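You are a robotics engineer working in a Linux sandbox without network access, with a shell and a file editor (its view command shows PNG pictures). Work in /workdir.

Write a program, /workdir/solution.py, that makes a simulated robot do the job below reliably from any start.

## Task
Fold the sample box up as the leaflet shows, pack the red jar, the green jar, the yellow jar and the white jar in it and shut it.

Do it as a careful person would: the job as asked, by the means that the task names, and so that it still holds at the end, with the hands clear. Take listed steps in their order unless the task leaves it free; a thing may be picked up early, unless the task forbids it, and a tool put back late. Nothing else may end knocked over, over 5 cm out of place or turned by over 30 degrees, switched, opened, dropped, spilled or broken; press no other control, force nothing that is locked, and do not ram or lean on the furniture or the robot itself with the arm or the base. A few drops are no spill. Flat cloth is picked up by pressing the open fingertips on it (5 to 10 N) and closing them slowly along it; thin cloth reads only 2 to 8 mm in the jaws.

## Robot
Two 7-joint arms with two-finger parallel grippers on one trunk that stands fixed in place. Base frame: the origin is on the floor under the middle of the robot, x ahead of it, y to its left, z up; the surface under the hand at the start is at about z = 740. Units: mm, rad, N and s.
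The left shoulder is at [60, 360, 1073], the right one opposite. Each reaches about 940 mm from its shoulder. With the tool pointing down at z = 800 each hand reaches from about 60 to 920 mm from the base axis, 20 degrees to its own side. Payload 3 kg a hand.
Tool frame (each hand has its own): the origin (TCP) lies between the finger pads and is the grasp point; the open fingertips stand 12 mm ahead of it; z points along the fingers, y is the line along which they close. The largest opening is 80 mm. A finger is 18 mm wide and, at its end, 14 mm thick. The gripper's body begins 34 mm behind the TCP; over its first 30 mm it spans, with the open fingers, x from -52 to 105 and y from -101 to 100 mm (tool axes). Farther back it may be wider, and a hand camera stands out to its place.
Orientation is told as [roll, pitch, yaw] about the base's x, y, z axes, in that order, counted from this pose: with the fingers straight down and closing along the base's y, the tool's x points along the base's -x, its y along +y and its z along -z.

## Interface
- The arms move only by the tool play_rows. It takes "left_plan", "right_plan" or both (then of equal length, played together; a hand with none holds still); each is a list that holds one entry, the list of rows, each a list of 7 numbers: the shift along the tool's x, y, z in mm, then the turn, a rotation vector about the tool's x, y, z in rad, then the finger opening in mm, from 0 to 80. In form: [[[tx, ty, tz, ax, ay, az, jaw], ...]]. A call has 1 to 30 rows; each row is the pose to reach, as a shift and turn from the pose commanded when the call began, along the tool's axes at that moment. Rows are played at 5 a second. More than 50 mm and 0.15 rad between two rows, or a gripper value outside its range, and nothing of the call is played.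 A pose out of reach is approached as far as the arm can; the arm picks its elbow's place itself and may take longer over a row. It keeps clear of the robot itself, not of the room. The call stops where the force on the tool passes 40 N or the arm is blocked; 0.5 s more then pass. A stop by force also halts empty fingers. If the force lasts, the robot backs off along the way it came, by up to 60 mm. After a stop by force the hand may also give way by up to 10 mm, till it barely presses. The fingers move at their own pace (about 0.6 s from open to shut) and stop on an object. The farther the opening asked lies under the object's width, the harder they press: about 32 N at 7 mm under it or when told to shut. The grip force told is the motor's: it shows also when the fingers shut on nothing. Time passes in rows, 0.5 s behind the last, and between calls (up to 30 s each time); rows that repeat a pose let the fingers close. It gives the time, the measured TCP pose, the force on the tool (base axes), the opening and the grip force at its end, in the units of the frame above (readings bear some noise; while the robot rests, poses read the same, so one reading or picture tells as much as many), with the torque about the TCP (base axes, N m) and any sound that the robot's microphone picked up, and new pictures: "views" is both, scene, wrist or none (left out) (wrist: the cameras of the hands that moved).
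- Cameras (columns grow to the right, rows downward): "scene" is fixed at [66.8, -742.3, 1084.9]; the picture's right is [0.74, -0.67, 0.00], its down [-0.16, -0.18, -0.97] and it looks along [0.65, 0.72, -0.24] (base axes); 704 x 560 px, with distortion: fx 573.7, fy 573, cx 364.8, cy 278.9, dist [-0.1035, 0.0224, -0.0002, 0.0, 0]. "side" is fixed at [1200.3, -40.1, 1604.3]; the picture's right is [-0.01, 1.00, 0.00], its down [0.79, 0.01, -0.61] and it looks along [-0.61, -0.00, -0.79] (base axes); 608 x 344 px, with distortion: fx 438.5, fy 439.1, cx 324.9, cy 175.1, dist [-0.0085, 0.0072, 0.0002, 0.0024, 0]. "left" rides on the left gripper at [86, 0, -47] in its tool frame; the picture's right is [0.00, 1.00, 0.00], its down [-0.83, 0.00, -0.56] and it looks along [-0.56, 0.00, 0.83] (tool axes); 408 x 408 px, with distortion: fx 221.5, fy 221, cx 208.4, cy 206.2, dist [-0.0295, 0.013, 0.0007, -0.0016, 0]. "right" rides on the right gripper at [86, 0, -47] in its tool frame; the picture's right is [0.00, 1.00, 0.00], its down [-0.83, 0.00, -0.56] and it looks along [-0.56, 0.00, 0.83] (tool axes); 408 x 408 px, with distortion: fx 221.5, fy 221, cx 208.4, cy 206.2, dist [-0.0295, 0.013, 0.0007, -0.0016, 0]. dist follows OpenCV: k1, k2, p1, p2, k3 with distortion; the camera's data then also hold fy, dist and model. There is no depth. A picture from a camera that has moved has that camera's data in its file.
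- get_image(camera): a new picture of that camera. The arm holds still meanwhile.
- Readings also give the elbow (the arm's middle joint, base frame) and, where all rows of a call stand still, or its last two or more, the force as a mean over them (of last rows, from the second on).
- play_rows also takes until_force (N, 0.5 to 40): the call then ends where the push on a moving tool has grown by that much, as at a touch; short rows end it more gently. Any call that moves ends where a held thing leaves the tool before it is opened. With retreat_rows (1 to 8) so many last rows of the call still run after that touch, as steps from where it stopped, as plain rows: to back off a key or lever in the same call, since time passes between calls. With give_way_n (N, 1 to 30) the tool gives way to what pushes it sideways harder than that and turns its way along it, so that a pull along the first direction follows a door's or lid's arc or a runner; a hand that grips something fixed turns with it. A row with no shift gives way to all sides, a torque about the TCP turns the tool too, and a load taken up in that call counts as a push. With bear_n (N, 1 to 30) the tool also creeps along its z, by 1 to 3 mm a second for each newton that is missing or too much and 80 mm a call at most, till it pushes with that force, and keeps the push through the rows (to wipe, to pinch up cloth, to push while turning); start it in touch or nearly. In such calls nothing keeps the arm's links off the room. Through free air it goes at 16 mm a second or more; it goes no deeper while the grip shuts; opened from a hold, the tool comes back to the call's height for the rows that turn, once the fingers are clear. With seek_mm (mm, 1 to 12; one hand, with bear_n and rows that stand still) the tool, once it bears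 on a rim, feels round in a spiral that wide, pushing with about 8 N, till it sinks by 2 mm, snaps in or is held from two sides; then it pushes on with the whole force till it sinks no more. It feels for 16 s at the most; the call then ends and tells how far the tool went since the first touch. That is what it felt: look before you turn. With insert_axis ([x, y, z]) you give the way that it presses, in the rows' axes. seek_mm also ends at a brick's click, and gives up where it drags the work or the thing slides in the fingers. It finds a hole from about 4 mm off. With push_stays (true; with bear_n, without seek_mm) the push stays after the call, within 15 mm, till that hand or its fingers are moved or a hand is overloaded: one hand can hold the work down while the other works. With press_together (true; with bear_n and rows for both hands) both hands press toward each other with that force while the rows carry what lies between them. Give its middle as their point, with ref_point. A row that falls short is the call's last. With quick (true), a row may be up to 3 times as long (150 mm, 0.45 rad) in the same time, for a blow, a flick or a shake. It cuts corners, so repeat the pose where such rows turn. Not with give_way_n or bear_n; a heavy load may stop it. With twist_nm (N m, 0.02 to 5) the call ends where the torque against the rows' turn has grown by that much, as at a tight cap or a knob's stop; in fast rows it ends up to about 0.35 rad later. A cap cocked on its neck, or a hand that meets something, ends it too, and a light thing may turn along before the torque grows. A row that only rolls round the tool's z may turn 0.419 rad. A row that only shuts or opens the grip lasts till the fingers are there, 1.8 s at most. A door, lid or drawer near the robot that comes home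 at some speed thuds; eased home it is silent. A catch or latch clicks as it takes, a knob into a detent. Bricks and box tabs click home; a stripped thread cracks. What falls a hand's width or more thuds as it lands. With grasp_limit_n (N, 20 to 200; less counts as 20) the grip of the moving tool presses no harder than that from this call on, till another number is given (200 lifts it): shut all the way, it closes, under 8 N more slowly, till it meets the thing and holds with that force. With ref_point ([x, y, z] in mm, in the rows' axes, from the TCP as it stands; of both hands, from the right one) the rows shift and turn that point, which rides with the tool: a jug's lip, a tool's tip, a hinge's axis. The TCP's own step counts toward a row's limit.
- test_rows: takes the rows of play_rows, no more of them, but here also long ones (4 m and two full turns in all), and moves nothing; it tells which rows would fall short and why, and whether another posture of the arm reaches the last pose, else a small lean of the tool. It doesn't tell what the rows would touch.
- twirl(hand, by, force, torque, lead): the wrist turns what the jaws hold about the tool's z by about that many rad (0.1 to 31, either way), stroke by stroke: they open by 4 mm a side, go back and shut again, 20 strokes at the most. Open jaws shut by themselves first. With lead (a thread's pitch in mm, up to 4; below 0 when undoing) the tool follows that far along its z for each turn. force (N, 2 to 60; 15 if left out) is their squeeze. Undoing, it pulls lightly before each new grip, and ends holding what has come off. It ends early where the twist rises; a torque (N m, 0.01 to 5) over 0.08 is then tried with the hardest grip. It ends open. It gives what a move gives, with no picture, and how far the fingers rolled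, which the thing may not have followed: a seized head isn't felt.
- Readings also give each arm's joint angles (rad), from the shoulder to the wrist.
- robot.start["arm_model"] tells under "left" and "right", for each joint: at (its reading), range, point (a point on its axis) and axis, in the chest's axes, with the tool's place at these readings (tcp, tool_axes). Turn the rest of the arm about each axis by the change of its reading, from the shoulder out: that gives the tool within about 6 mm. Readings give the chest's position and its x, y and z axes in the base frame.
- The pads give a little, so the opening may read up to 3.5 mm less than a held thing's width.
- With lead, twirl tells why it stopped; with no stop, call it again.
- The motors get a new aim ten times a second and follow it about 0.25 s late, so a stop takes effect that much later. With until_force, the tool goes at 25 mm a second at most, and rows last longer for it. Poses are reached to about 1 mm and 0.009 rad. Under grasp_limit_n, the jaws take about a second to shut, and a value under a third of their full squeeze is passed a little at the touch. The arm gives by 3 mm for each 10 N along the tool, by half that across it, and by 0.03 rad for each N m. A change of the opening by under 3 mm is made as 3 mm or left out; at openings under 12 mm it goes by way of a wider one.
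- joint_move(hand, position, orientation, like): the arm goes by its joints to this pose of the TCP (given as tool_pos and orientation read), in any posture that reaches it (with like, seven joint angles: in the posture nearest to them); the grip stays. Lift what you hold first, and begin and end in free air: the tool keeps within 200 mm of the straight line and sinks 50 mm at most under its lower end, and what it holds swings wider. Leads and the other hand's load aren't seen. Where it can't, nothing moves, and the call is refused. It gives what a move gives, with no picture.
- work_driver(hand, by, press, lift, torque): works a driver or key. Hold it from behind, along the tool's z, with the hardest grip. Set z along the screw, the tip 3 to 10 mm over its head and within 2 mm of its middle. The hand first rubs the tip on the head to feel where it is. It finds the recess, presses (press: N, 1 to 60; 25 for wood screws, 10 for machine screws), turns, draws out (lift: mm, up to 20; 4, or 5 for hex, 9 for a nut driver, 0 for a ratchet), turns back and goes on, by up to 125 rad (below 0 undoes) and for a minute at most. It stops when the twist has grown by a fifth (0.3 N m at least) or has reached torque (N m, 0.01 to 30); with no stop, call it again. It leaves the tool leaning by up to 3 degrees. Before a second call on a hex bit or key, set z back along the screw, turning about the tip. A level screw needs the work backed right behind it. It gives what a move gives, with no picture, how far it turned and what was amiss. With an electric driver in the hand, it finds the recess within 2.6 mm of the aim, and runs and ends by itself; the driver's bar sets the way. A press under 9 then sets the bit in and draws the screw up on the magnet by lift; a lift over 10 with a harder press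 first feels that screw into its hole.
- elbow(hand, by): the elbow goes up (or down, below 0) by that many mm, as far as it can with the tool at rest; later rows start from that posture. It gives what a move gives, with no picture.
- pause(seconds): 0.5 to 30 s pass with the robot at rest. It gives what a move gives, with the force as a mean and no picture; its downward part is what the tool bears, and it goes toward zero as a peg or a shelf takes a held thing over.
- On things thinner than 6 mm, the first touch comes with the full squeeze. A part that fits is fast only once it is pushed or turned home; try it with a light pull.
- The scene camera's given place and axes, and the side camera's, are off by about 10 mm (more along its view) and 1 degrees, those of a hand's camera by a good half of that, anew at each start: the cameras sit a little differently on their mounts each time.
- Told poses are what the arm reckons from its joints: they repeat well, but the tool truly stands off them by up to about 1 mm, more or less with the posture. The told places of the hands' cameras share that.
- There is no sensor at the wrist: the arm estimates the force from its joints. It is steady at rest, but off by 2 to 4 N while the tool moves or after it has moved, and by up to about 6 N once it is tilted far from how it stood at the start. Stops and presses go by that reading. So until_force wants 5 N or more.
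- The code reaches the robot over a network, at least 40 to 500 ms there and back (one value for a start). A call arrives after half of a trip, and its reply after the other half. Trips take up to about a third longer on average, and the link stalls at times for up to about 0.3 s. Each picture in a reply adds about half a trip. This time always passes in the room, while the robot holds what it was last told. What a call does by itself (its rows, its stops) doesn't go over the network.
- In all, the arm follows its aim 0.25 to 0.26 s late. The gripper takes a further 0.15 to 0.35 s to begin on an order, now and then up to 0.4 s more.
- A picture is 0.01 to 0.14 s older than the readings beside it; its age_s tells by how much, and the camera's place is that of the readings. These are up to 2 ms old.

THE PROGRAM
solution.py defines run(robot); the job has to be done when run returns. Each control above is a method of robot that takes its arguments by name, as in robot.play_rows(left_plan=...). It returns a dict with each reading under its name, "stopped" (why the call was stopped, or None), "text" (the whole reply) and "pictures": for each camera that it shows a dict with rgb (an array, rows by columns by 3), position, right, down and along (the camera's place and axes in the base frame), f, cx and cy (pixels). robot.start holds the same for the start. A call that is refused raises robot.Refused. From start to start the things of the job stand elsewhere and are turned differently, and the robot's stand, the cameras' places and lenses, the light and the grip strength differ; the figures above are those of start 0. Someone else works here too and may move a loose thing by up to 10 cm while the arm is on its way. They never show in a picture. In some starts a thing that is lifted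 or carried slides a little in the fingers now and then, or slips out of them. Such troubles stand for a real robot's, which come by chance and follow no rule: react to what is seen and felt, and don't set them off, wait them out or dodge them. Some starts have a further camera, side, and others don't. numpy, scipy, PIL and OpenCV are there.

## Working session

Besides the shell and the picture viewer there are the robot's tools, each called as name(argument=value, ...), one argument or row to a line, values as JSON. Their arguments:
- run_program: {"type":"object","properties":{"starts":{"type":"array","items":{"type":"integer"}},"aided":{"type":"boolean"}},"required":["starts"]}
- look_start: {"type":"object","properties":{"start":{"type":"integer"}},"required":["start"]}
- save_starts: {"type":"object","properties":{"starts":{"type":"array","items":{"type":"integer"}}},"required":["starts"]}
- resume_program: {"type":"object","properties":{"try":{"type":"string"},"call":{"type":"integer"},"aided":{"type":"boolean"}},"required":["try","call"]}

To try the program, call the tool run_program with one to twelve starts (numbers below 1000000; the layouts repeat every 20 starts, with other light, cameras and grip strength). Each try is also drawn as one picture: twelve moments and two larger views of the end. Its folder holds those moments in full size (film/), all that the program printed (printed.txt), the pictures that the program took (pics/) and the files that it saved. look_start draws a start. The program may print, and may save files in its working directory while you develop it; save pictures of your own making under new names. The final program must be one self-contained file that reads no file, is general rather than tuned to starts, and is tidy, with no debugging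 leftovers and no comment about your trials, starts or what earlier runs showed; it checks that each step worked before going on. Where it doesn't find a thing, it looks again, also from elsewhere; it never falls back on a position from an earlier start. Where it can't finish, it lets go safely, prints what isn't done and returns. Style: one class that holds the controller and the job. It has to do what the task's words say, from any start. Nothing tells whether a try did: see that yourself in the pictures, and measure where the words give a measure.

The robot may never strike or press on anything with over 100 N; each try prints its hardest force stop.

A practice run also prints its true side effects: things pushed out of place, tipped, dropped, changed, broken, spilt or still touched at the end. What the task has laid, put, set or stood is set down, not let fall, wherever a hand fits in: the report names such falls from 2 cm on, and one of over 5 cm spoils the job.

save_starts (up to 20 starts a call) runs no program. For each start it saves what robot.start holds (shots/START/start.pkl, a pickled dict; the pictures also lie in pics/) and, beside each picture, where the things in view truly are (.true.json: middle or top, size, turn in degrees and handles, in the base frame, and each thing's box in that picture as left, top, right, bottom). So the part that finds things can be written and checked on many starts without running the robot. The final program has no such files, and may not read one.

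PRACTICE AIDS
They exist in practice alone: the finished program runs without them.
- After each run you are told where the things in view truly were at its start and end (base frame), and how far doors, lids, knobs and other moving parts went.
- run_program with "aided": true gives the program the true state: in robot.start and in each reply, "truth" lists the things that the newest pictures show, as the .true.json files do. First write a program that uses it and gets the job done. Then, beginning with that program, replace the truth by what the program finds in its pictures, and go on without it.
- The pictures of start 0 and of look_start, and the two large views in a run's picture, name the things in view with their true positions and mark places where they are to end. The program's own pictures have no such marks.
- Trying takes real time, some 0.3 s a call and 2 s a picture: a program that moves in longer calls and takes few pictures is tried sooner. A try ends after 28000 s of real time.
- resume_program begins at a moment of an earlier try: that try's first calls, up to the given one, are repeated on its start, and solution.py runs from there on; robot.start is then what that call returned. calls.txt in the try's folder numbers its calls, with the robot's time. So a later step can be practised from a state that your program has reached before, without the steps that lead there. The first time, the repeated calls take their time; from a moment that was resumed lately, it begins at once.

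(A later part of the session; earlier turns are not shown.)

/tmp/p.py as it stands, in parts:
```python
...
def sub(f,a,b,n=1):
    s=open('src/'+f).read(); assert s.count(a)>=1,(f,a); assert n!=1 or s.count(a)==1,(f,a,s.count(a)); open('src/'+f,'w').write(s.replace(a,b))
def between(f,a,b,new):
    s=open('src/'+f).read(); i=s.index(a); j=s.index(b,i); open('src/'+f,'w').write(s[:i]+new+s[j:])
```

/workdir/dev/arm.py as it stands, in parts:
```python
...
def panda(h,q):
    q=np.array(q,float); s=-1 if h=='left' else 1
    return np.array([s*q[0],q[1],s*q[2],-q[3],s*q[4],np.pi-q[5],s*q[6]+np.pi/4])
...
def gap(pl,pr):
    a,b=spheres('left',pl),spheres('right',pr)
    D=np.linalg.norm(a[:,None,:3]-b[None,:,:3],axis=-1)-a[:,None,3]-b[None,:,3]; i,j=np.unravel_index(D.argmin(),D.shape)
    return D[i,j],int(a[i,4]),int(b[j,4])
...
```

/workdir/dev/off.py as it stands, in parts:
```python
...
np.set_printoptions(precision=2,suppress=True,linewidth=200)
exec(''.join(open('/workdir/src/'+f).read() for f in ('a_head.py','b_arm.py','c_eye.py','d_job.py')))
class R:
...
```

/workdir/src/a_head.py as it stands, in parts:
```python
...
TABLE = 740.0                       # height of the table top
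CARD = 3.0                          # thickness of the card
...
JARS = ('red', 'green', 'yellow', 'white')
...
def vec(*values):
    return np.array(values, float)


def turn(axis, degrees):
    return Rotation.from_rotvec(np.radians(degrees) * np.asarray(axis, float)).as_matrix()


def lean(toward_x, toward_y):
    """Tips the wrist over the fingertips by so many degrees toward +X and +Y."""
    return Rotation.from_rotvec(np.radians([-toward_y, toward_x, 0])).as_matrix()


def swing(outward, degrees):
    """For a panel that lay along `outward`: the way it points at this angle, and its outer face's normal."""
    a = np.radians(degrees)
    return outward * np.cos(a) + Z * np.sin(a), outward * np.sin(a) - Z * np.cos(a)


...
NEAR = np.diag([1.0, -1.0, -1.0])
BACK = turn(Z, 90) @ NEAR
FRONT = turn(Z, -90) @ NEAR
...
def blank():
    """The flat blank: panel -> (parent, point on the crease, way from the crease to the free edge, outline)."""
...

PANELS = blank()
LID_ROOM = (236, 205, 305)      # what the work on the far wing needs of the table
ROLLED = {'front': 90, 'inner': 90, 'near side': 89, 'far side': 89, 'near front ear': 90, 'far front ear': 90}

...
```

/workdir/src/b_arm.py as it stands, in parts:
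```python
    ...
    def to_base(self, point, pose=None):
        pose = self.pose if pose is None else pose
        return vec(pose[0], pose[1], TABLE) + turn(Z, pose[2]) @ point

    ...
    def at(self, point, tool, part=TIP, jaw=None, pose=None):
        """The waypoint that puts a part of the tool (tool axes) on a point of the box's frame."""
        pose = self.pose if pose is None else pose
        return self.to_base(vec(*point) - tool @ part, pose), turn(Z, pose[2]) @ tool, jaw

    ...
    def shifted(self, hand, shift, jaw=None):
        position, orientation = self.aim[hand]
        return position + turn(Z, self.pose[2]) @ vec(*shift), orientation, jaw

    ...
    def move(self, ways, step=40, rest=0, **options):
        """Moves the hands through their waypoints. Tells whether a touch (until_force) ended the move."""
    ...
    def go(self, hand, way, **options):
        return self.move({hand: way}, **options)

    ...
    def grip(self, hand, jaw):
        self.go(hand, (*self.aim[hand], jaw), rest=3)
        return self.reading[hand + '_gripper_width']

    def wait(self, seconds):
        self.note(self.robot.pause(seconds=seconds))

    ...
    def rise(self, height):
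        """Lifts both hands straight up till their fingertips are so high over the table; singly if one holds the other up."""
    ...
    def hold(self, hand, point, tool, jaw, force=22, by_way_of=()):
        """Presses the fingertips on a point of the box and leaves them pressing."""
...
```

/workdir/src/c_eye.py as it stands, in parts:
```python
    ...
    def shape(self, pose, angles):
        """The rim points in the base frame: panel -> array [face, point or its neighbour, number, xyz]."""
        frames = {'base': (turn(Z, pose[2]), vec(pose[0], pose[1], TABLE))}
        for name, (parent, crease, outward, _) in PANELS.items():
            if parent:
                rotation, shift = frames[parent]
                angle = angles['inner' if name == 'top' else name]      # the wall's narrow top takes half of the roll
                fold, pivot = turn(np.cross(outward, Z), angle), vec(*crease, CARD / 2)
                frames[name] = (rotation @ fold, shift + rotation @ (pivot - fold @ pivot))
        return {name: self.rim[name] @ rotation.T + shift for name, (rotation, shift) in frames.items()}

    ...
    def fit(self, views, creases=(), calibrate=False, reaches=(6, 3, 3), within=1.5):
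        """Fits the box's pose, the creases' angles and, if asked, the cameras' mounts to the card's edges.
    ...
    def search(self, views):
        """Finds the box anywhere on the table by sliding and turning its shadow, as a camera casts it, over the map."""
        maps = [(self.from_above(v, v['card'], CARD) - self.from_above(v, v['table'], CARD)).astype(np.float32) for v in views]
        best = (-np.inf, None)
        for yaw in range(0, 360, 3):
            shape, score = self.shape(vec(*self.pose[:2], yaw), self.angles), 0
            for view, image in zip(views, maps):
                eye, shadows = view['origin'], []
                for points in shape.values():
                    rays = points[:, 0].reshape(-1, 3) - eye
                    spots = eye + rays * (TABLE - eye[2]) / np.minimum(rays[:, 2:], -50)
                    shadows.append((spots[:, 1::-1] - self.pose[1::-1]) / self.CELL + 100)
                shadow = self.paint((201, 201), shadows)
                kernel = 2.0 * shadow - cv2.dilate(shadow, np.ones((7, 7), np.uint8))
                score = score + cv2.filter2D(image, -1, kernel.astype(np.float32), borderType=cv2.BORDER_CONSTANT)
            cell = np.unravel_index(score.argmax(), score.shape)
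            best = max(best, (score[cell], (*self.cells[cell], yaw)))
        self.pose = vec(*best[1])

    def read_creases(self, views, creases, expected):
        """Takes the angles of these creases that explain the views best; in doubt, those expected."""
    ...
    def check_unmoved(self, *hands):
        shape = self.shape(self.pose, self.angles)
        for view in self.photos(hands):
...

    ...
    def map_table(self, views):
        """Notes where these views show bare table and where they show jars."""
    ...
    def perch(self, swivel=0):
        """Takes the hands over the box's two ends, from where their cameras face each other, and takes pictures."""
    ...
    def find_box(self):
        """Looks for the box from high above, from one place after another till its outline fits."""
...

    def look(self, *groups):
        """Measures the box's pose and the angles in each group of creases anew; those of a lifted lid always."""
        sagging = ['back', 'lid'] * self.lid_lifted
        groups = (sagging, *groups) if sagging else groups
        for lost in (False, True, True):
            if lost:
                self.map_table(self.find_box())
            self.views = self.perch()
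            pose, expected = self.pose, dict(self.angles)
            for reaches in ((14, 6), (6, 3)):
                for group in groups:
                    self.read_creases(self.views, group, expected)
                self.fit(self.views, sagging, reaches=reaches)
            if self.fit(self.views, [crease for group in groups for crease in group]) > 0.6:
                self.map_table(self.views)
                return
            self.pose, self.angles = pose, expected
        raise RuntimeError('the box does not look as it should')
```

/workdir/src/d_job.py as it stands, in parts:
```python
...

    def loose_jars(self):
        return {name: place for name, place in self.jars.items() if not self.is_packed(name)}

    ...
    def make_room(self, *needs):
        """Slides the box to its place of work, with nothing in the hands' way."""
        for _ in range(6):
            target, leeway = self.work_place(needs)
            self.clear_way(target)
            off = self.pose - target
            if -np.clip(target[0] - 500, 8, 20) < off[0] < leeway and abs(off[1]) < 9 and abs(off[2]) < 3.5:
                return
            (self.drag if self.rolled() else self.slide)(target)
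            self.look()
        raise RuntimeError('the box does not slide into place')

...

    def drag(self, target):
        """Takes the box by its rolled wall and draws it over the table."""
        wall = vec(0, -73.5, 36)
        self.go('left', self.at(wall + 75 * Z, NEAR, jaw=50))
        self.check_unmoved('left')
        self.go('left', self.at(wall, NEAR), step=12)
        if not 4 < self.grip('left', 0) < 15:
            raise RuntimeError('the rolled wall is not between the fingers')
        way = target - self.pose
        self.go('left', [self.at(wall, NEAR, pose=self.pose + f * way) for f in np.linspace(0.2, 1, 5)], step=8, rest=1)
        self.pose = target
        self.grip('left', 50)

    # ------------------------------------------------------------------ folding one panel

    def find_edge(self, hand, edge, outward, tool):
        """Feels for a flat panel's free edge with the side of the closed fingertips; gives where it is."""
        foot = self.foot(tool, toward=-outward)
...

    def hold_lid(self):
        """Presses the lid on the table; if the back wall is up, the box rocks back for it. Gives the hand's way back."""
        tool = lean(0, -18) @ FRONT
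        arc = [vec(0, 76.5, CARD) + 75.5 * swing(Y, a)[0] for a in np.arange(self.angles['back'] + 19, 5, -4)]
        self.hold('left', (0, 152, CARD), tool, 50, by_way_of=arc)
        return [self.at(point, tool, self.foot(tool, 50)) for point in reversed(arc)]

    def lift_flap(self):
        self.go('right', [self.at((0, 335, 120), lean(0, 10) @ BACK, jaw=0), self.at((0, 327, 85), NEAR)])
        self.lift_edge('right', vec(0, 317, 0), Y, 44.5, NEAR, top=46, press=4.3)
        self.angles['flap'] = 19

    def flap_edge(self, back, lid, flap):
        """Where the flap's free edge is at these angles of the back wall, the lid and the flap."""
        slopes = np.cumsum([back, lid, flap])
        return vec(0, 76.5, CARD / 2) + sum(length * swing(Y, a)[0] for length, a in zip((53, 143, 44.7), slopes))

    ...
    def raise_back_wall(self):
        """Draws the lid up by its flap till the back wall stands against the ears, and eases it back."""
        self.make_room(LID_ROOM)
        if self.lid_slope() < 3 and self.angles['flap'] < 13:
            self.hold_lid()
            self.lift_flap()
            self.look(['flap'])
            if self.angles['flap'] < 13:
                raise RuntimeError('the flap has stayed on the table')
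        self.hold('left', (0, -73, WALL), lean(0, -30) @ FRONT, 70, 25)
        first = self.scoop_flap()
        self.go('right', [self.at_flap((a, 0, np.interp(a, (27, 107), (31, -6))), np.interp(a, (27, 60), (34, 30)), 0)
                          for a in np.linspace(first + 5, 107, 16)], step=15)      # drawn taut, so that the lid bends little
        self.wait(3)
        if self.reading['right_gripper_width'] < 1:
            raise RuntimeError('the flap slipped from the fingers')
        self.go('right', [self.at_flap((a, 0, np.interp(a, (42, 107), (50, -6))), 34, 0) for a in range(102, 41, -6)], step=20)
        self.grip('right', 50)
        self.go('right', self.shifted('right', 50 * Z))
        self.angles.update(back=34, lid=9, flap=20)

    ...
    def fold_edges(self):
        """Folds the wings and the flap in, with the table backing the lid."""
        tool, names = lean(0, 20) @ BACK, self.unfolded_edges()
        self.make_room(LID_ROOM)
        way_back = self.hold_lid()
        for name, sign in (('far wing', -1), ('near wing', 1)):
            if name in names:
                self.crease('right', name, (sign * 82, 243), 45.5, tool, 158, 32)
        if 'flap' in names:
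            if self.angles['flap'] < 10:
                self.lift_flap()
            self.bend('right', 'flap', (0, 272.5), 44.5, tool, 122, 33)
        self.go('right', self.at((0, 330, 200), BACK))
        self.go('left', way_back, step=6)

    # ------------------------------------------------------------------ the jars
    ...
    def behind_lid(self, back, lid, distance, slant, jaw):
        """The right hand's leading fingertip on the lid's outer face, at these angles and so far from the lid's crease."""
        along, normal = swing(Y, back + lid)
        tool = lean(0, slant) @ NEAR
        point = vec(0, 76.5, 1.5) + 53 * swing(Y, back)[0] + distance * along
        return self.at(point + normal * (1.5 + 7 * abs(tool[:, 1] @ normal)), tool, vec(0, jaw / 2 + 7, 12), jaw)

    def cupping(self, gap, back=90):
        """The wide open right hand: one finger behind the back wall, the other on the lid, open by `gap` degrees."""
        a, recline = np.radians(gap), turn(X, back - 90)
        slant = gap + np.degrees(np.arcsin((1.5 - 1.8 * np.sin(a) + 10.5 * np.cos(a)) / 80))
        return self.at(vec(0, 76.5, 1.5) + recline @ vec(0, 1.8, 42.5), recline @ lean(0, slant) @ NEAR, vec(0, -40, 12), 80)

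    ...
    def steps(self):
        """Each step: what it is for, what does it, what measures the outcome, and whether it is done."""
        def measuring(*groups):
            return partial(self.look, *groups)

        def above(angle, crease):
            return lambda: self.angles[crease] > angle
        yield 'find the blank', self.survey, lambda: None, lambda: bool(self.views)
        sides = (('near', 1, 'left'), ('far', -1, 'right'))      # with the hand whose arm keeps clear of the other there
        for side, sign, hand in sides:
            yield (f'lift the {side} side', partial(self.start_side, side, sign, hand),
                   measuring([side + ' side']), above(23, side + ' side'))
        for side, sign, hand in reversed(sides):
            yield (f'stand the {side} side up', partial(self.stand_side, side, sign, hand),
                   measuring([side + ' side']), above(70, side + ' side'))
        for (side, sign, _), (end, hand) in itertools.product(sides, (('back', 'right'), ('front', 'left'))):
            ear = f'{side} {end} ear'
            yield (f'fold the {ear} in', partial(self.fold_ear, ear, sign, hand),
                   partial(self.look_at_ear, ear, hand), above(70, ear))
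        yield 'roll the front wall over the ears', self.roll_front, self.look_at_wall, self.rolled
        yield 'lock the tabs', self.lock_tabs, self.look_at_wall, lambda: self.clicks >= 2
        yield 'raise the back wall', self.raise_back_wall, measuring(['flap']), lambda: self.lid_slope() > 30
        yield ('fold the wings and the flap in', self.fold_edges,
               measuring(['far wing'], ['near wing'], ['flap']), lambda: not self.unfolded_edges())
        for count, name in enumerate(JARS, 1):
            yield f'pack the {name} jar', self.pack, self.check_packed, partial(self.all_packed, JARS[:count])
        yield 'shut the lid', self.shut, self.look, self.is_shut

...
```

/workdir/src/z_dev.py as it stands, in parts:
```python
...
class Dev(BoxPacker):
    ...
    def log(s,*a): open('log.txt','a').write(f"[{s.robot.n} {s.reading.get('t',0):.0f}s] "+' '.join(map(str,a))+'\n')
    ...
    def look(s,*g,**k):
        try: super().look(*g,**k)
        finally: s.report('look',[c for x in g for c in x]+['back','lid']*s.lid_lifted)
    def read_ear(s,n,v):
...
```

View /tmp/m.png

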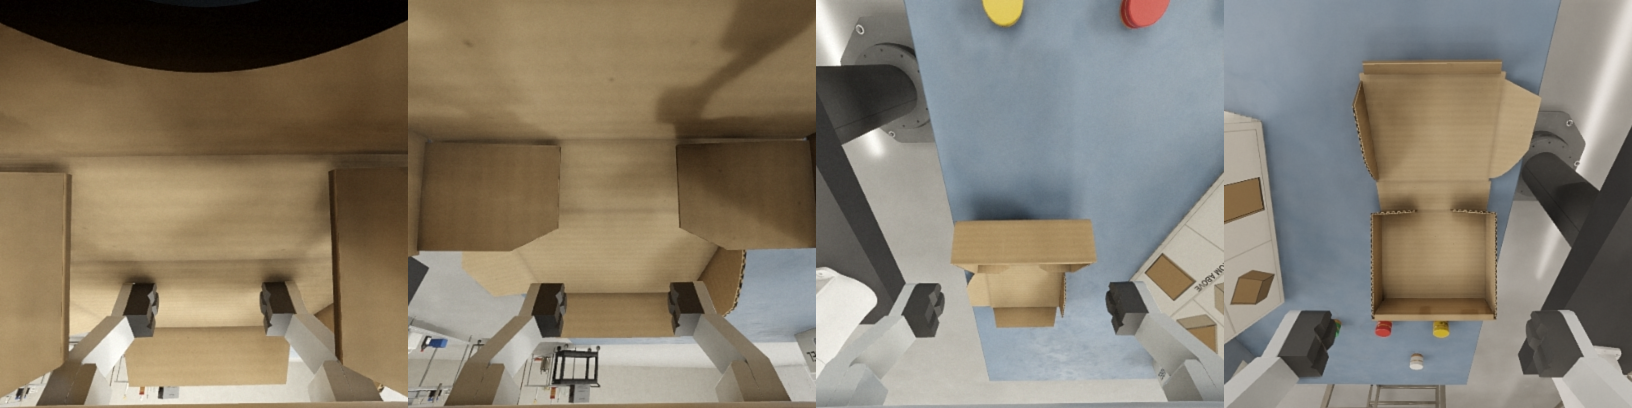

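```bash
cd /workdir && cat dev/arm.py | head -60; python3 - <<'E'
import sys; sys.path.insert(0,'dev')
from arm import *
T={int(l.split()[0]):l.split()[3] for l in open('runs/083_start64/trace.txt')}
for r in np.loadtxt('runs/083_start64/joints.txt'):
    if 10<r[0]<106:
        g=gap(panda('left',r[1:8]),panda('right',r[8:15]))
        if g[0]<80: print(int(r[0]),T[int(r[0])][:30],'%.0f'%g[0],g[1:],end=' | ')
E
```

```text
import numpy as np
from scipy.spatial.transform import Rotation as Rot
DH=[(0,0,0),(0,0,-90),(0,316,90),(82.5,0,90),(-82.5,384,-90),(0,0,90),(88,0,90)]
LO=np.array([-2.86,-1.73,-2.86,-3.037,-2.86,0.017,-2.86]); HI=np.array([2.86,1.73,2.86,-0.105,2.86,3.717,2.86])
def panda(h,q):
    q=np.array(q,float); s=-1 if h=='left' else 1
    return np.array([s*q[0],q[1],s*q[2],-q[3],s*q[4],np.pi-q[5],s*q[6]+np.pi/4])
def told(h,p):
    s=-1 if h=='left' else 1
    return np.array([s*p[0],p[1],s*p[2],-p[3],s*p[4],np.pi-p[5],s*(p[6]-np.pi/4)])
def fk(h,p):
    T=np.eye(4); T[:3,3]=(60,360 if h=='left' else -360,1073); out=[]
    for (a,d,al),t in zip(DH,p):
        ca,sa,c,s=np.cos(np.radians(al)),np.sin(np.radians(al)),np.cos(t),np.sin(t)
        T=T@np.array([[c,-s,0,a],[s*ca,c*ca,-sa,-d*sa],[s*sa,c*sa,ca,d*ca],[0,0,0,1]]); out.append(T)
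    E=np.eye(4); E[:3,:3]=Rot.from_euler('z',135,degrees=True).as_matrix(); E[2,3]=207
    out.append(T@E); return out
SPH={0:[(0,0,-120,62),(0,0,-200,70),(0,0,-290,85),(0,-30,0,55),(0,-75,0,55)],1:[(0,0,30,55),(0,0,75,55),(0,-120,0,57),(0,-170,0,57)],
 2:[(0,0,-60,52),(0,0,-100,58),(80,60,0,52),(80,20,0,52)],3:[(0,0,20,52),(0,0,60,52),(-80,95,0,56),(-80,60,0,52)],
 4:[(0,30,0,50),(0,82,0,48),(0,0,-220,55),(0,52,-180,42),(0,80,-140,30),(0,85,-110,30),(0,90,-80,32),(0,92,-50,36)],
 5:[(0,0,0,48),(45,0,0,48),(88,35,0,45),(88,0,0,45),(88,-20,0,45)],6:[(0,0,75,45),(35,35,82,28),(48,48,85,24)],
 7:[(0,y,z,27) for y in(-75,-38,0,38,75) for z in(-60,-78)]+[(-35,0,-65,22),(88,0,-60,22),(50,0,-85,14),(0,0,0,14),(0,0,-20,24)]}
def spheres(h,p):
    if h=='left':
        S=spheres('right',panda('right',told('left',p))); S[:,1]*=-1; return S
    F=fk(h,p); o=[]
    for k,L in SPH.items():
        L=np.array(L,float); o.append(np.c_[L[:,:3]@F[k][:3,:3].T+F[k][:3,3],L[:,3],np.full(len(L),k+1)])
    return np.vstack(o)
def gap(pl,pr):
    a,b=spheres('left',pl),spheres('right',pr)
    D=np.linalg.norm(a[:,None,:3]-b[None,:,:3],axis=-1)-a[:,None,3]-b[None,:,3]; i,j=np.unravel_index(D.argmin(),D.shape)
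    return D[i,j],int(a[i,4]),int(b[j,4])
def ik(h,P,R,p0,bias=0.0,it=60):
    p=np.array(p0,float)
    for i in range(it):
        F=fk(h,p); T=F[-1]; e=np.r_[(P-T[:3,3])/300,Rot.from_matrix(R@T[:3,:3].T).as_rotvec()]
        J=np.array([np.r_[np.cross(f[:3,2],T[:3,3]-f[:3,3])/300,f[:3,2]] for f in F[:7]]).T
        Ji=J.T@np.linalg.inv(J@J.T+1e-3*np.eye(6)); n=np.linalg.norm(e)
        dq=Ji@(e*min(1,0.3/max(n,1e-9)))
        if bias: dq+=(np.eye(7)-Ji@J)@(np.array([0,0,-p[2],0,0,0,0])*bias)*(i<it-10)
        p=np.clip(p+dq,LO,HI)
        if n<1e-4 and not bias: break
    return p,np.linalg.norm(e[:3])*300
def ik6(h,P,R,q3,p0,it=40):
    p=np.array(p0,float); p[2]=q3; idx=[0,1,3,4,5,6]
    for i in range(it):
        F=fk(h,p); T=F[-1]; e=np.r_[(P-T[:3,3])/300,Rot.from_matrix(R@T[:3,:3].T).as_rotvec()]
        n=np.linalg.norm(e)
        if n<1e-4: break
        J=np.array([np.r_[np.cross(F[k][:3,2],T[:3,3]-F[k][:3,3])/300,F[k][:3,2]] for k in idx]).T
        p[idx]+=J.T@np.linalg.solve(J@J.T+2e-3*np.eye(6),e*min(1,0.5/n)); p=np.clip(p,LO,HI)
    return p,n*300
if __name__=='__main__':
    import sys
    np.set_printoptions(precision=2,suppress=True,linewidth=200)
    for r in np.loadtxt(sys.argv[1]):
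        pl,pr=panda('left',r[1:8]),panda('right',r[8:15])
        print(int(r[0]),'L',pl,fk('left',pl)[-1][:3,3].round(),'R',pr,fk('right',pr)[-1][:3,3].round(),'%.0f %d %d'%gap(pl,pr))
11 play<hold<hold_lid 42 (7, 8) | 13 play<hold<hold_lid 45 (6, 8) | 14 play<hold<hold_lid 45 (6, 8) | 15 play<hold<hold_lid 46 (6, 8) | 16 play<press<hold 45 (6, 8) | 17 play<lift_flap<raise_back_wall 56 (8, 8) | 18 play<settle<find_edge 43 (8, 8) | 19 play<settle<find_edge 45 (8, 8) | 20 play<find_edge<lift_edge 45 (8, 8) | 21 play<touch<find_edge 37 (8, 8) | 22 play<touch<find_edge 38 (8, 8) | 23 play<lift_edge<lift_flap 36 (8, 8) | 24 play<lift_edge<lift_flap 25 (8, 8) | 25 play<lift_edge<lift_flap 43 (8, 8) | 26 play<rise<perch<look 42 (8, 8) | 42 play<raise_back_wall<a 49 (7, 8) | 43 play<raise_back_wall<a 27 (6, 8) | 44 wait<raise_back_wall<a<succeed 29 (6, 8) | 53 play<hold<hold_lid 50 (6, 8) | 55 play<hold<hold_lid 47 (6, 8) | 56 play<hold<hold_lid 49 (6, 8) | 57 play<hold<hold_lid 48 (6, 8) | 58 play<press<hold 49 (6, 8) | 60 play<settle<find_edge 67 (8, 8) | 61 play<settle<find_edge 66 (8, 8) | 62 play<find_edge<lift_edge 67 (8, 8) | 63 play<touch<find_edge 63 (8, 8) | 64 play<touch<find_edge 61 (8, 8) | 65 play<lift_edge<crease 60 (8, 8) | 66 play<lift_edge<crease 56 (8, 8) | 67 play<lift_edge<crease 65 (8, 8) | 69 play<bend<crease 68 (8, 8) | 70 play<bend<crease 67 (8, 8) | 71 play<touch<bend 59 (8, 8) | 72 play<touch<bend 59 (8, 8) | 73 play<bend<crease 41 (6, 5) | 74 wait<bend<crease<fold_edges<a 41 (6, 5) | 75 play<bend<crease 48 (8, 8) | 76 play<bend<crease 65 (8, 8) | 78 play<settle<find_edge 68 (6, 5) | 79 play<settle<find_edge 59 (6, 5) | 80 play<find_edge<lift_edge 60 (6, 5) | 81 play<touch<find_edge 57 (6, 5) | 82 play<touch<find_edge 56 (6, 5) | 83 play<lift_edge<crease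 55 (6, 5) | 84 play<lift_edge<crease 55 (8, 8) | 85 play<lift_edge<crease 68 (8, 8) | 86 play<bend<crease 80 (8, 8) | 87 play<bend<crease 66 (6, 5) | 88 play<bend<crease 58 (6, 5) | 89 play<touch<bend 55 (6, 5) | 90 play<touch<bend 55 (6, 5) | 91 play<bend<crease 33 (6, 5) | 92 wait<bend<crease<fold_edges<a 32 (6, 5) | 93 play<bend<crease 51 (8, 8) | 94 play<bend<crease 67 (8, 8) | 100 play<bend<fold_edges 47 (8, 8) | 101 wait<bend<fold_edges<a<succeed 48 (8, 8) | 
```

```bash
cd /workdir && grep -n "def crease_back_wall" -A14 dev/src_078/d_job.py | cut -c1-140; grep -n "def raise_lid" -A12 dev/src_078/d_job.py | cut -c1-140;  grep -n "def shut" -A26 dev/src_078/d_job.py | cut -c1-140; cat runs/080_start64/log.txt runs/081_start64/log.txt | cut -c1-200 | head -50
```

```text
520:    def crease_back_wall(self):
521-        """Lifts the lid by its flap till the back wall has taken a set and stays off the table."""
522-        flap = self.angles['flap']
523-
524-        def pose(a, bow=0, back=0, jaw=None):
525-            tool = turn(X, a + bow + flap - 90) @ NEAR
526-            panels = ((53, a), (143, a + bow), (22, a + bow + flap))
527-            point = vec(0, 76.5, 1.5) + sum(length * swing(Y, slope)[0] for length, slope in panels)
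528-            return self.at(point - back * tool[:, 2], tool, jaw=jaw)
529-        self.go('right', pose(0, back=90, jaw=40))
530-        self.go('right', pose(0), step=20)
531-        if not 1 < self.grip('right', 0) < 7:
532-            raise RuntimeError('the flap is not between the fingers')
533-        self.go('right', [pose(a, min(11, 0.4 * a)) for a in range(4, 65, 4)], step=20)
534-        self.wait(5)
555:    def raise_lid(self):
556-        """Pushes the lid up from behind till the back wall stands, then on over the box."""
557-        first = min(self.angles['back'], 70) - 5
558-        approach = ((first + 8, 197), (first, 162), (first, 127))
559-        self.go('right', [self.behind_lid(a, 0, distance, 48, 0) for a, distance in approach])
560-        self.go('right', [self.behind_lid(a, 0, np.interp(a, (40, 90), (127, 119)), np.interp(a, (50, 90), (48, 55)),
561-                                          np.interp(a, (50, 90), (0, 80))) for a in np.linspace(first + 4, 90, 13)], step=15)
562-        self.go('right', [self.behind_lid(90, a, np.interp(a, (0, 35), (119, 86)), np.interp(a, (0, 35), (55, 61)), 80)
563-                          for a in range(0, 31, 6)], step=15)
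564-        self.go('right', [self.cupping(gap) for gap in (55, 50, 45, 40, 36, 32)], step=5)
565-
566-    def return_lid(self):
567-        """Brings a lid that has been creased and has sprung open over the box again."""
593:    def shut(self):
594-        flat = self.angles['back'] < 15
595-        if flat and self.angles['lid'] > 30:
596-            raise RuntimeError('the back wall has not come up with the lid')
597-        if flat:
598-            self.make_room()
599-        tool = lean(0, -70) @ BACK      # nearly level, so that the lid can come down over the hand
600-        self.rise(270)
601-        self.take_posture('left', self.at((0, -150, 270), tool), wrist=(1.6, 1.1, 0.7))
602-        self.hold('left', (0, -70, WALL), tool, 70, 13)
603-        if flat:
604-            self.angles['back'] = 27
605-            self.crease_back_wall()
606-        else:
607-            self.go('right', self.at((0, 330, 230), lean(0, 30) @ NEAR, jaw=0))
608-        if self.angles['lid'] < 15:
609-            self.raise_lid()
610-        else:
611-            self.return_lid()
612-        self.angles.update(back=90, lid=90, flap=88)
613-        self.aim['left'] = self.measured('left')
614-        self.settle('left', [self.shifted('left', (0, -5, 12)), self.shifted('left', (0, -45, 20))], step=10)
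615-        if not any(self.tuck_flap(tool) for _ in range(3)):
616-            raise RuntimeError('the lid catches on something')
617-        self.go('right', [self.cupping(gap) for gap in (1.5, 0.3)], step=2, until_force=20)
618-        self.wait(5)
619-        self.go('right', [self.shifted('right', (0, 3, 3)), self.shifted('right', (0, 10, 60))], step=4)
[6 619s] depth 5.426852486672402
[12 631s] touch True -1.4 bw=None lid=0.0 lf=18.1 L(-0.5,-71.2,70.9)F(2,1,18)w69.0 R(0.1,279.9,32.4)F(-2,1,-3)w80.0
[14 632s] lift 2 bw=None lid=2.5 lf=18.1 L(-0.5,-70.8,70.9)F(1,1,18)w69.0 R(0.5,279.5,51.3)F(-1,2,-2)w80.0
[16 635s] lift 6 bw=None lid=6.3 lf=21.8 L(-0.6,-70.9,70.9)F(2,1,19)w69.0 R(0.9,274.0,82.5)F(-3,4,-3)w80.0
[18 637s] lift 11 bw=None lid=9.7 lf=21.2 L(-0.6,-71.0,70.9)F(1,1,18)w69.0 R(0.2,266.4,115.0)F(-4,2,-2)w80.0
[20 639s] lift 16 bw=None lid=13.0 lf=21.2 L(-0.8,-71.4,70.9)F(1,-0,17)w69.0 R(-0.2,254.3,146.1)F(-1,2,-3)w80.0
[22 641s] in bw=None lid=20.0 lf=20.7 L(-0.9,-70.9,70.9)F(1,1,18)w69.0 R(0.4,237.6,121.9)F(-3,3,-2)w80.0
[24 646s] shut bw=None lid=17.1 lf=25.2 L(-1.2,-71.4,70.9)F(1,0,17)w69.0 R(-0.2,268.1,98.6)F(-2,-1,0)w2.7
[26 648s] up 30 bw=None lid=26.1 lf=21.0 L(-1.3,-71.8,70.9)F(-0,0,16)w69.0 R(0.3,238.0,144.2)F(-3,2,-3)w2.7
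[28 650s] up 50 bw=None lid=33.4 lf=15.7 L(-1.2,-72.1,70.7)F(-0,-1,17)w69.0 R(0.1,177.7,192.0)F(-2,1,-3)w2.7
[30 653s] up 65 bw=None lid=33.2 lf=12.6 L(-1.4,-71.4,70.9)F(-0,1,16)w69.0 R(-0.1,123.1,211.7)F(-1,1,-2)w2.7
[32 655s] up 78 bw=None lid=32.5 lf=10.3 L(-1.3,-71.6,70.9)F(2,1,18)w69.0 R(-0.0,72.4,217.4)F(-4,1,-2)w2.7
[34 657s] up 86 bw=None lid=30.4 lf=9.1 L(-1.2,-71.5,70.9)F(1,1,17)w69.0 R(-0.4,41.4,214.3)F(-5,1,-1)w2.7
[36 659s] down 70 bw=None lid=23.9 lf=13.5 L(-1.2,-71.5,70.9)F(1,1,18)w69.0 R(0.2,109.4,215.8)F(-4,-1,-2)w2.7
[38 662s] down 55 bw=None lid=19.0 lf=14.1 L(-1.3,-70.7,70.7)F(1,1,18)w69.0 R(-0.0,171.1,196.3)F(0,-2,-3)w2.7
[40 664s] down 45 bw=None lid=16.2 lf=14.6 L(-1.4,-70.6,70.7)F(1,0,18)w69.0 R(0.1,207.8,174.6)F(-2,-1,-2)w2.7
[42 666s] open bw=None lid=15.2 lf=14.1 L(-1.4,-70.0,70.8)F(-0,3,17)w69.0 R(0.9,208.0,174.1)F(-3,-1,-1)w50.3
[44 668s] away bw=None lid=14.0 lf=14.3 L(-1.4,-69.8,70.8)F(-1,3,17)w69.0 R(0.7,225.3,221.4)F(-1,-0,-3)w50.3
[49 676s] look q0.98 (476,-128,180) err(0.2,-1.2)y0.5 bac=26 lid=13/13 fla=14/14
[49 676s] end
[11 629s] touch True -0.5 bw=None lid=0.1 lf=16.8 L(-0.6,-70.6,70.6)F(4,1,27)w69.0 R(0.6,280.5,31.6)F(-1,3,-1)w80.0
[13 633s] lift bw=None lid=14.3 lf=22.3 L(-1.0,-72.1,70.6)F(4,-0,26)w69.0 R(0.2,245.9,152.0)F(-0,1,-3)w80.0
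[15 636s] in bw=None lid=23.9 lf=20.0 L(-1.0,-71.4,70.8)F(2,1,26)w69.0 R(0.5,229.7,132.8)F(-2,2,-1)w80.0
[17 644s] shut bw=None lid=19.7 lf=21.5 L(-1.4,-71.9,70.8)F(1,-0,25)w69.0 R(0.6,261.9,112.0)F(-1,-1,-1)w3.9
[19 647s] up 35 bw=None lid=22.7 lf=21.8 L(-1.5,-72.7,70.7)F(1,-2,25)w69.0 R(0.2,248.1,135.3)F(-1,1,-4)w2.7
[21 649s] up 55 bw=None lid=27.9 lf=11.7 L(-1.6,-73.1,70.6)F(1,-4,26)w69.0 R(0.3,197.0,186.9)F(-3,2,-4)w2.7
[23 652s] up 75 bw=None lid=25.6 lf=2.4 L(-1.7,-72.5,70.7)F(0,-1,25)w69.0 R(0.3,130.7,217.6)F(-4,2,-4)w2.7
[25 654s] up 95 bw=None lid=22.7 lf=-6.8 L(-1.8,-71.9,70.5)F(1,0,26)w69.0 R(0.2,57.7,223.5)F(-2,2,-2)w2.7
[27 656s] up 108 bw=None lid=20.9 lf=-12.5 L(-1.6,-72.0,70.5)F(1,-1,25)w69.0 R(-0.2,10.4,214.4)F(-6,2,-2)w2.7
[29 659s] down 80 bw=None lid=19.5 lf=11.6 L(-1.4,-71.3,70.7)F(1,2,25)w69.0 R(0.5,107.7,217.6)F(-3,-3,-1)w2.7
[31 662s] down 60 bw=None lid=17.7 lf=28.7 L(-1.4,-70.8,70.7)F(0,2,25)w69.0 R(0.8,172.6,194.1)F(-1,-3,-2)w2.7
[33 664s] down 42 bw=None lid=14.2 lf=44.8 L(-1.4,-70.4,70.9)F(-0,3,25)w69.0 R(0.3,221.3,156.3)F(-3,-2,-1)w2.7
[35 667s] open bw=None lid=10.4 lf=19.8 L(-1.4,-70.5,70.9)F(0,3,25)w69.0 R(0.5,221.4,155.8)F(-1,-1,-2)w49.5
[37 669s] away bw=None lid=10.4 lf=19.8 L(-1.4,-70.4,70.9)F(-1,3,24)w69.0 R(0.2,219.8,205.2)F(-1,1,-3)w49.5
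[42 676s] look q0.99 (476,-127,181) err(-0.6,-1.3)y0.6 bac=34 lid=7/10 fla=19/20
[42 676s] end
```

```bash
cd /workdir && cp -r src /tmp/src_083 && python3 - <<'E'
import sys; sys.path.insert(0,'/tmp')
from p import *
sub('a_head.py',"PANELS = blank()\n","PANELS = blank()\nHINGE = vec(0, 76.5, CARD / 2)  # on the back wall's crease\n")
sub('c_eye.py',"""        frames = {'base': (turn(Z, pose[2]), vec(pose[0], pose[1], TABLE))}
""","""        rock = turn(X, -angles['base'])
        frames = {'base': (turn(Z, pose[2]) @ rock, self.to_base(HINGE - rock @ HINGE, pose))}
""")
sub('c_eye.py',"for yaw in range(0, 360, 3):","for yaw in range(90, 271, 3):       # with the lid toward the right hand")
between('c_eye.py',"    def look(self, *groups):","        raise RuntimeError('the box does not look as it should')",'''    def sagging(self):
        """The angles that change by themselves once the lid is lifted. The empty box may then rest on its back wall."""
        if self.angles['back'] > 20 and not any(map(self.is_packed, JARS)):
            states = [{**self.angles, 'base': tilt} for tilt in (0, self.angles['back'])]
            self.angles = min(states, key=partial(self.mismatch, self.views, self.pose))
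        return ['back', 'lid'] * self.lid_lifted + ['base'] * self.rocked()

    def look(self, *groups):
        """Measures the box's pose and the angles in each group of creases anew; those of a lifted lid always."""
        for lost in (False, True, True):
            if lost:
                self.map_table(self.find_box())
            self.views = self.perch()
            pose, expected, sagging = self.pose, dict(self.angles), self.sagging()
            for reaches in ((14, 6), (6, 3)):
                for group in filter(None, (sagging[:2], *groups)):
                    self.read_creases(self.views, group, expected)
                self.fit(self.views, sagging, reaches=reaches)
            if self.fit(self.views, sum(groups, sagging)) > 0.6:
                self.map_table(self.views)
                return
            self.pose, self.angles = pose, expected
''')
sub('d_job.py',"""    def loose_jars(self):""","""    def rocked(self):
        return bool(self.angles['base'])

    def loose_jars(self):""")
sub('d_job.py',"""            if -np.clip(target[0] - 500, 8, 20) < off[0] < leeway and abs(off[1]) < 9 and abs(off[2]) < 3.5:
                return
""","""            in_place = -np.clip(target[0] - 500, 8, 20) < off[0] < leeway and abs(off[1]) < 9 and abs(off[2]) < 3.5
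            if in_place and not self.rocked():
                return
""")
between('d_job.py',"    def drag(self, target):","    # ------------------------------------------------------------------ folding one panel",'''    def drag(self, target):
        """Takes the box by its rolled wall, lowers it onto its floor if it has rocked back, and draws it over the table."""
        def at_wall(tilt, up=0, jaw=None, pose=None):
            rock = turn(X, -tilt)
            return self.at(HINGE + rock @ vec(0, -150, 34.5 + up), rock @ NEAR, jaw=jaw, pose=pose)
        tilt, way = self.angles['base'], target - self.pose
        self.move({'left': at_wall(tilt, 75, 50), 'right': self.at((0, 330, 250), BACK)})
        self.check_unmoved('left')
        self.go('left', at_wall(tilt), step=12)
        if not 4 < self.grip('left', 0) < 15:
            raise RuntimeError('the rolled wall is not between the fingers')
        self.go('left', [at_wall(a) for a in np.arange(tilt, 0, -3)]
                + [at_wall(0, pose=self.pose + f * way) for f in np.linspace(0, 1, 6)], step=8, rest=1)
        self.pose, self.angles['base'] = target, 0
        self.grip('left', 50)

''')
between('d_job.py',"    def hold_lid(self):","    def lift_flap(self):",'''    def hold_lid(self, distance):
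        """Presses the lid on the table, so far from the back wall's crease; if that wall is up, the box rocks back."""
        arc = [HINGE + distance * swing(Y, a)[0] for a in np.arange(self.angles['back'] + 20, 5, -4)]
        self.hold('left', (0, HINGE[1] + distance, CARD), lean(0, -18) @ FRONT, 46, by_way_of=arc)

''')
sub('d_job.py',"            self.hold_lid()\n            self.lift_flap()","            self.hold_lid(76)\n            self.lift_flap()")
sub('d_job.py',"        way_back = self.hold_lid()\n","        self.hold_lid(85)\n")
sub('d_job.py',"        self.go('left', way_back, step=6)\n","        self.rise(18)\n        self.go('left', self.shifted('left', 50 * Z), step=5)\n")
sub('d_job.py',"""      # drawn taut, so that the lid bends little
        self.wait(3)
""","""      # drawn taut, so that the lid bends little
""")
sub('d_job.py',"return vec(0, 76.5, CARD / 2) + sum(","return HINGE + sum(")
sub('d_job.py',"point = vec(0, 76.5, 1.5) + 53","point = HINGE + 53")
sub('d_job.py',"self.at(vec(0, 76.5, 1.5) + recline","self.at(HINGE + recline")
sub('d_job.py',"""        for count, name in enumerate(JARS, 1):""","""        yield 'set the box on its floor', self.make_room, lambda: None, lambda: not self.rocked()
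        for count, name in enumerate(JARS, 1):""")
sub('z_dev.py',"""+['back','lid']*s.lid_lifted)""","""+['back','lid']*s.lid_lifted); s.rocked() and s.log('  ROCKED',round(s.angles['base']))""")
E
dev/mk 11 99 runs/076_start64/state_264.pkl; awk 'length>128' src/[a-d]*.py
```

```text
(no output)
```

resume_program(
  try="076_start64",
  call=264,
  aided=true,
)

```text
start 64: the program ran to its end; ended at 1201 s after 270 calls; force stops 0; side effects: none; picture: runs/085_start64/film.png
truly, at the start (base frame, mm): sample box middle [493.0, -123.0, 741.0], turned -171.0 degrees; red jar middle [601.0, 144.0, 755.0], turned 68.0 degrees; sample box inside top [493.0, -124.0, 743.0], turned -171.0 degrees; green jar middle [733.0, 152.0, 755.0], turned -144.0 degrees; yellow jar middle [458.0, 145.0, 755.0], turned -33.0 degrees; white jar middle [527.0, 349.0, 755.0], turned -173.0 degrees; sample box left back ear middle [620.0, -207.0, 741.0], turned to 0.0 degrees (shut 90.0, open 0.0); sample box left side middle [605.0, -105.0, 741.0], turned to -0.0 degrees (shut 90.0, open 0.0); box leaflet middle [854.0, -175.0, 873.0], turned -107.0 degrees; sample box left lid wing middle [625.0, -309.0, 741.0], turned to 0.0 degrees (shut 90.0, open 0.0); sample box back wall middle [509.0, -225.0, 741.0], turned to -0.0 degrees (shut 90.0, open 0.0); sample box left front ear middle [589.0, -4.0, 741.0], turned to -0.0 degrees (shut 90.0, open 0.0); sample box lid middle [524.0, -322.0, 741.0], turned to 0.0 degrees (shut 90.0, open 0.0); sample box front wall middle [477.0, -21.0, 741.0], turned to -0.0 degrees (shut 90.0, open 0.0); sample box wall top middle [473.0, 9.0, 741.0], turned to -0.0 degrees (shut 90.0, open 0.0); sample box right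 back ear middle [397.0, -241.0, 741.0], turned to 0.0 degrees (shut 90.0, open 0.0)
truly, at the end (base frame, mm): sample box middle [519.0, -114.0, 741.0], turned -180.0 degrees; red jar middle [552.0, -138.0, 758.0], turned 58.0 degrees; sample box inside top [519.0, -115.0, 743.0], turned -180.0 degrees; green jar middle [488.0, -139.0, 758.0], turned -153.0 degrees; yellow jar middle [552.0, -91.0, 758.0], turned -43.0 degrees; white jar middle [487.0, -91.0, 758.0], turned 178.0 degrees; sample box wall top middle [518.0, -40.0, 795.0], turned to 87.2 degrees (shut 90.0, open 0.0); sample box lid flap middle [518.0, -48.0, 778.0], turned to 89.2 degrees (shut 90.0, open 0.0); sample box front wall middle [518.0, -37.0, 768.0], turned to 89.5 degrees (shut 90.0, open 0.0); sample box lid middle [519.0, -121.0, 797.0], turned to 90.2 degrees (shut 90.0, open 0.0); sample box back wall middle [519.0, -191.0, 768.0], turned to 87.4 degrees (shut 90.0, open 0.0); sample box left lid wing middle [600.0, -116.0, 777.0], turned to 91.1 degrees (shut 90.0, open 0.0); sample box right lid wing middle [437.0, -118.0, 777.0], turned to 91.9 degrees (shut 90.0, open 0.0); sample box left back ear middle [577.0, -187.0, 768.0], turned to 89.4 degrees (shut 90.0, open 0.0); sample box right back ear middle [462.0, -188.0, 768.0], turned to 89.4 degrees (shut 90.0, open 0.0); sample box left side middle [605.0, -113.0, 768.0], turned to 89.2 degrees (shut 90.0, open 0.0)
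truly, parts that move: sample box left back ear turns from 90 (shut) to 0 (open) degrees: 0 at the start, 0 to 90.1 on the way, 89.4 at the end; sample box left side turns from 90 (shut) to 0 (open) degrees: -0 at the start, -0 to 89.2 on the way, 89.2 at the end; sample box left lid wing turns from 90 (shut) to 0 (open) degrees: 0 at the start, 0 to 154.1 on the way, 91.1 at the end; sample box back wall turns from 90 (shut) to 0 (open) degrees: -0 at the start, -0.2 to 90.5 on the way, 87.4 at the end; sample box left front ear turns from 90 (shut) to 0 (open) degrees: -0 at the start, -0 to 90.7 on the way, 89.6 at the end; sample box lid turns from 90 (shut) to 0 (open) degrees: 0 at the start, 0 to 90.2 on the way, 90.2 at the end; sample box front wall turns from 90 (shut) to 0 (open) degrees: -0 at the start, -0 to 90.5 on the way, 89.5 at the end; sample box wall top turns from 90 (shut) to 0 (open) degrees: -0 at the start, -0 to 89.3 on the way, 87.2 at the end
The box is folded, packed and shut.
```

```bash
cd /workdir && cat runs/085_start64/log.txt | cut -c1-200; dev/G 085
```

```text
[0 547s] == raise the back wall 
[0 547s]   drag (474,-127,180)
[10 565s] look q0.95 (474,-127,180) err(-0.3,-0.1)y0.2
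[29 607s] look q0.95 (475,-127,180) err(0.0,-0.9)y0.2 fla=19/19
[51 666s] look q0.98 (475,-127,180) err(-0.3,-1.2)y0.4 bac=33/34 lid=5/4 fla=19/20
[51 666s] == fold the wings and the flap in 
[110 814s] look q0.97 (476,-127,181) err(-1.3,-11.7)y0.5 tilt31 bac=31/31 lid=2/2 fw=90/91 nw=16/16 fla=74/74
[110 814s]   ROCKED 31
[110 814s] == fold the wings and the flap in 1
[110 814s]   drag (478,-127,180)
[121 841s] look q0.99 (477,-127,180) err(-0.3,-0.4)y0.3 bac=31/31 lid=3/3
[144 896s] look q0.97 (478,-127,180) err(-1.2,-11.7)y-0.0 tilt30 bac=30/30 lid=3/2 fw=90/91 nw=91/92 fla=73/74
[144 896s]   ROCKED 30
[144 896s] == set the box on its floor 
[144 896s]   drag (520,-117,180)
[156 925s] look q0.97 (520,-115,180) err(-0.8,-0.7)y0.3 bac=32/32 lid=3/3
[156 925s] == pack the red jar 
[159 932s]   there red 134 True 0.91 (0.0,0.0) 
[164 944s]   set red (552,-141)
[175 973s] look q0.97 (520,-116,180) err(-0.7,-0.3)y0.4 bac=32/32 lid=3/3
[177 977s]   there red 202 True 0.89 (0.0,-1.5) 
[177 977s] == pack the green jar 
[180 983s]   there green 134 True 0.93 (0.0,-1.0) 
[185 994s]   set green (488,-142)
[196 1024s] look q0.98 (520,-116,180) err(-0.6,-1.4)y0.4 bac=33/32 lid=3/3
[198 1028s]   there red 202 True 0.90 (0.0,-0.5) 
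[198 1028s]   there green 202 True 0.93 (0.0,-1.0) 
[198 1028s] == pack the yellow jar 
[201 1034s]   there yellow 135 True 0.94 (-0.5,0.0) 
[206 1046s]   set yellow (551,-93)
[217 1073s] look q0.99 (520,-116,180) err(-0.8,-1.3)y0.4 bac=32/32 lid=3/3
[219 1077s]   there red 202 True 0.90 (0.7,-0.7) 
[219 1077s]   there green 202 True 0.93 (0.0,-0.5) 
[219 1077s]   there yellow 202 True 0.97 (0.5,-1.0) 
[219 1077s] == pack the white jar 
[222 1084s]   there white 134 True 0.97 (-1.0,-0.5) 
[227 1096s]   set white (488,-94)
[238 1125s] look q0.98 (520,-116,180) err(-0.8,-1.3)y0.4 bac=32/32 lid=3/3
[240 1129s]   there red 202 True 0.91 (0.0,-1.0) 
[240 1129s]   there green 202 True 0.94 (0.0,-1.0) 
[240 1129s]   there yellow 202 True 0.98 (0.0,-1.0) 
[240 1129s]   there white 202 True 0.98 (-0.5,-1.0) 
[240 1129s] == shut the lid 
[270 1200s] look q0.99 (519,-113,181) err(0.1,-0.9)y0.8 bac=85/87 lid=90/90
[270 1200s] end
085_start64 raise back wall 26(8,8)@24 q0.4/-0.1; fold wings and flap in 22(6,5)@90 q0.5/-0.1; fold wings and flap in 1 21(6,5)@134 q0.6/-0.4; set box on its floor 58(6,5)@145 q0.5/-0.3; pack white jar 60(5,5)@239 q0.3/-0.1; shut lid 46(5,5)@241 q0.4/-0.1
```

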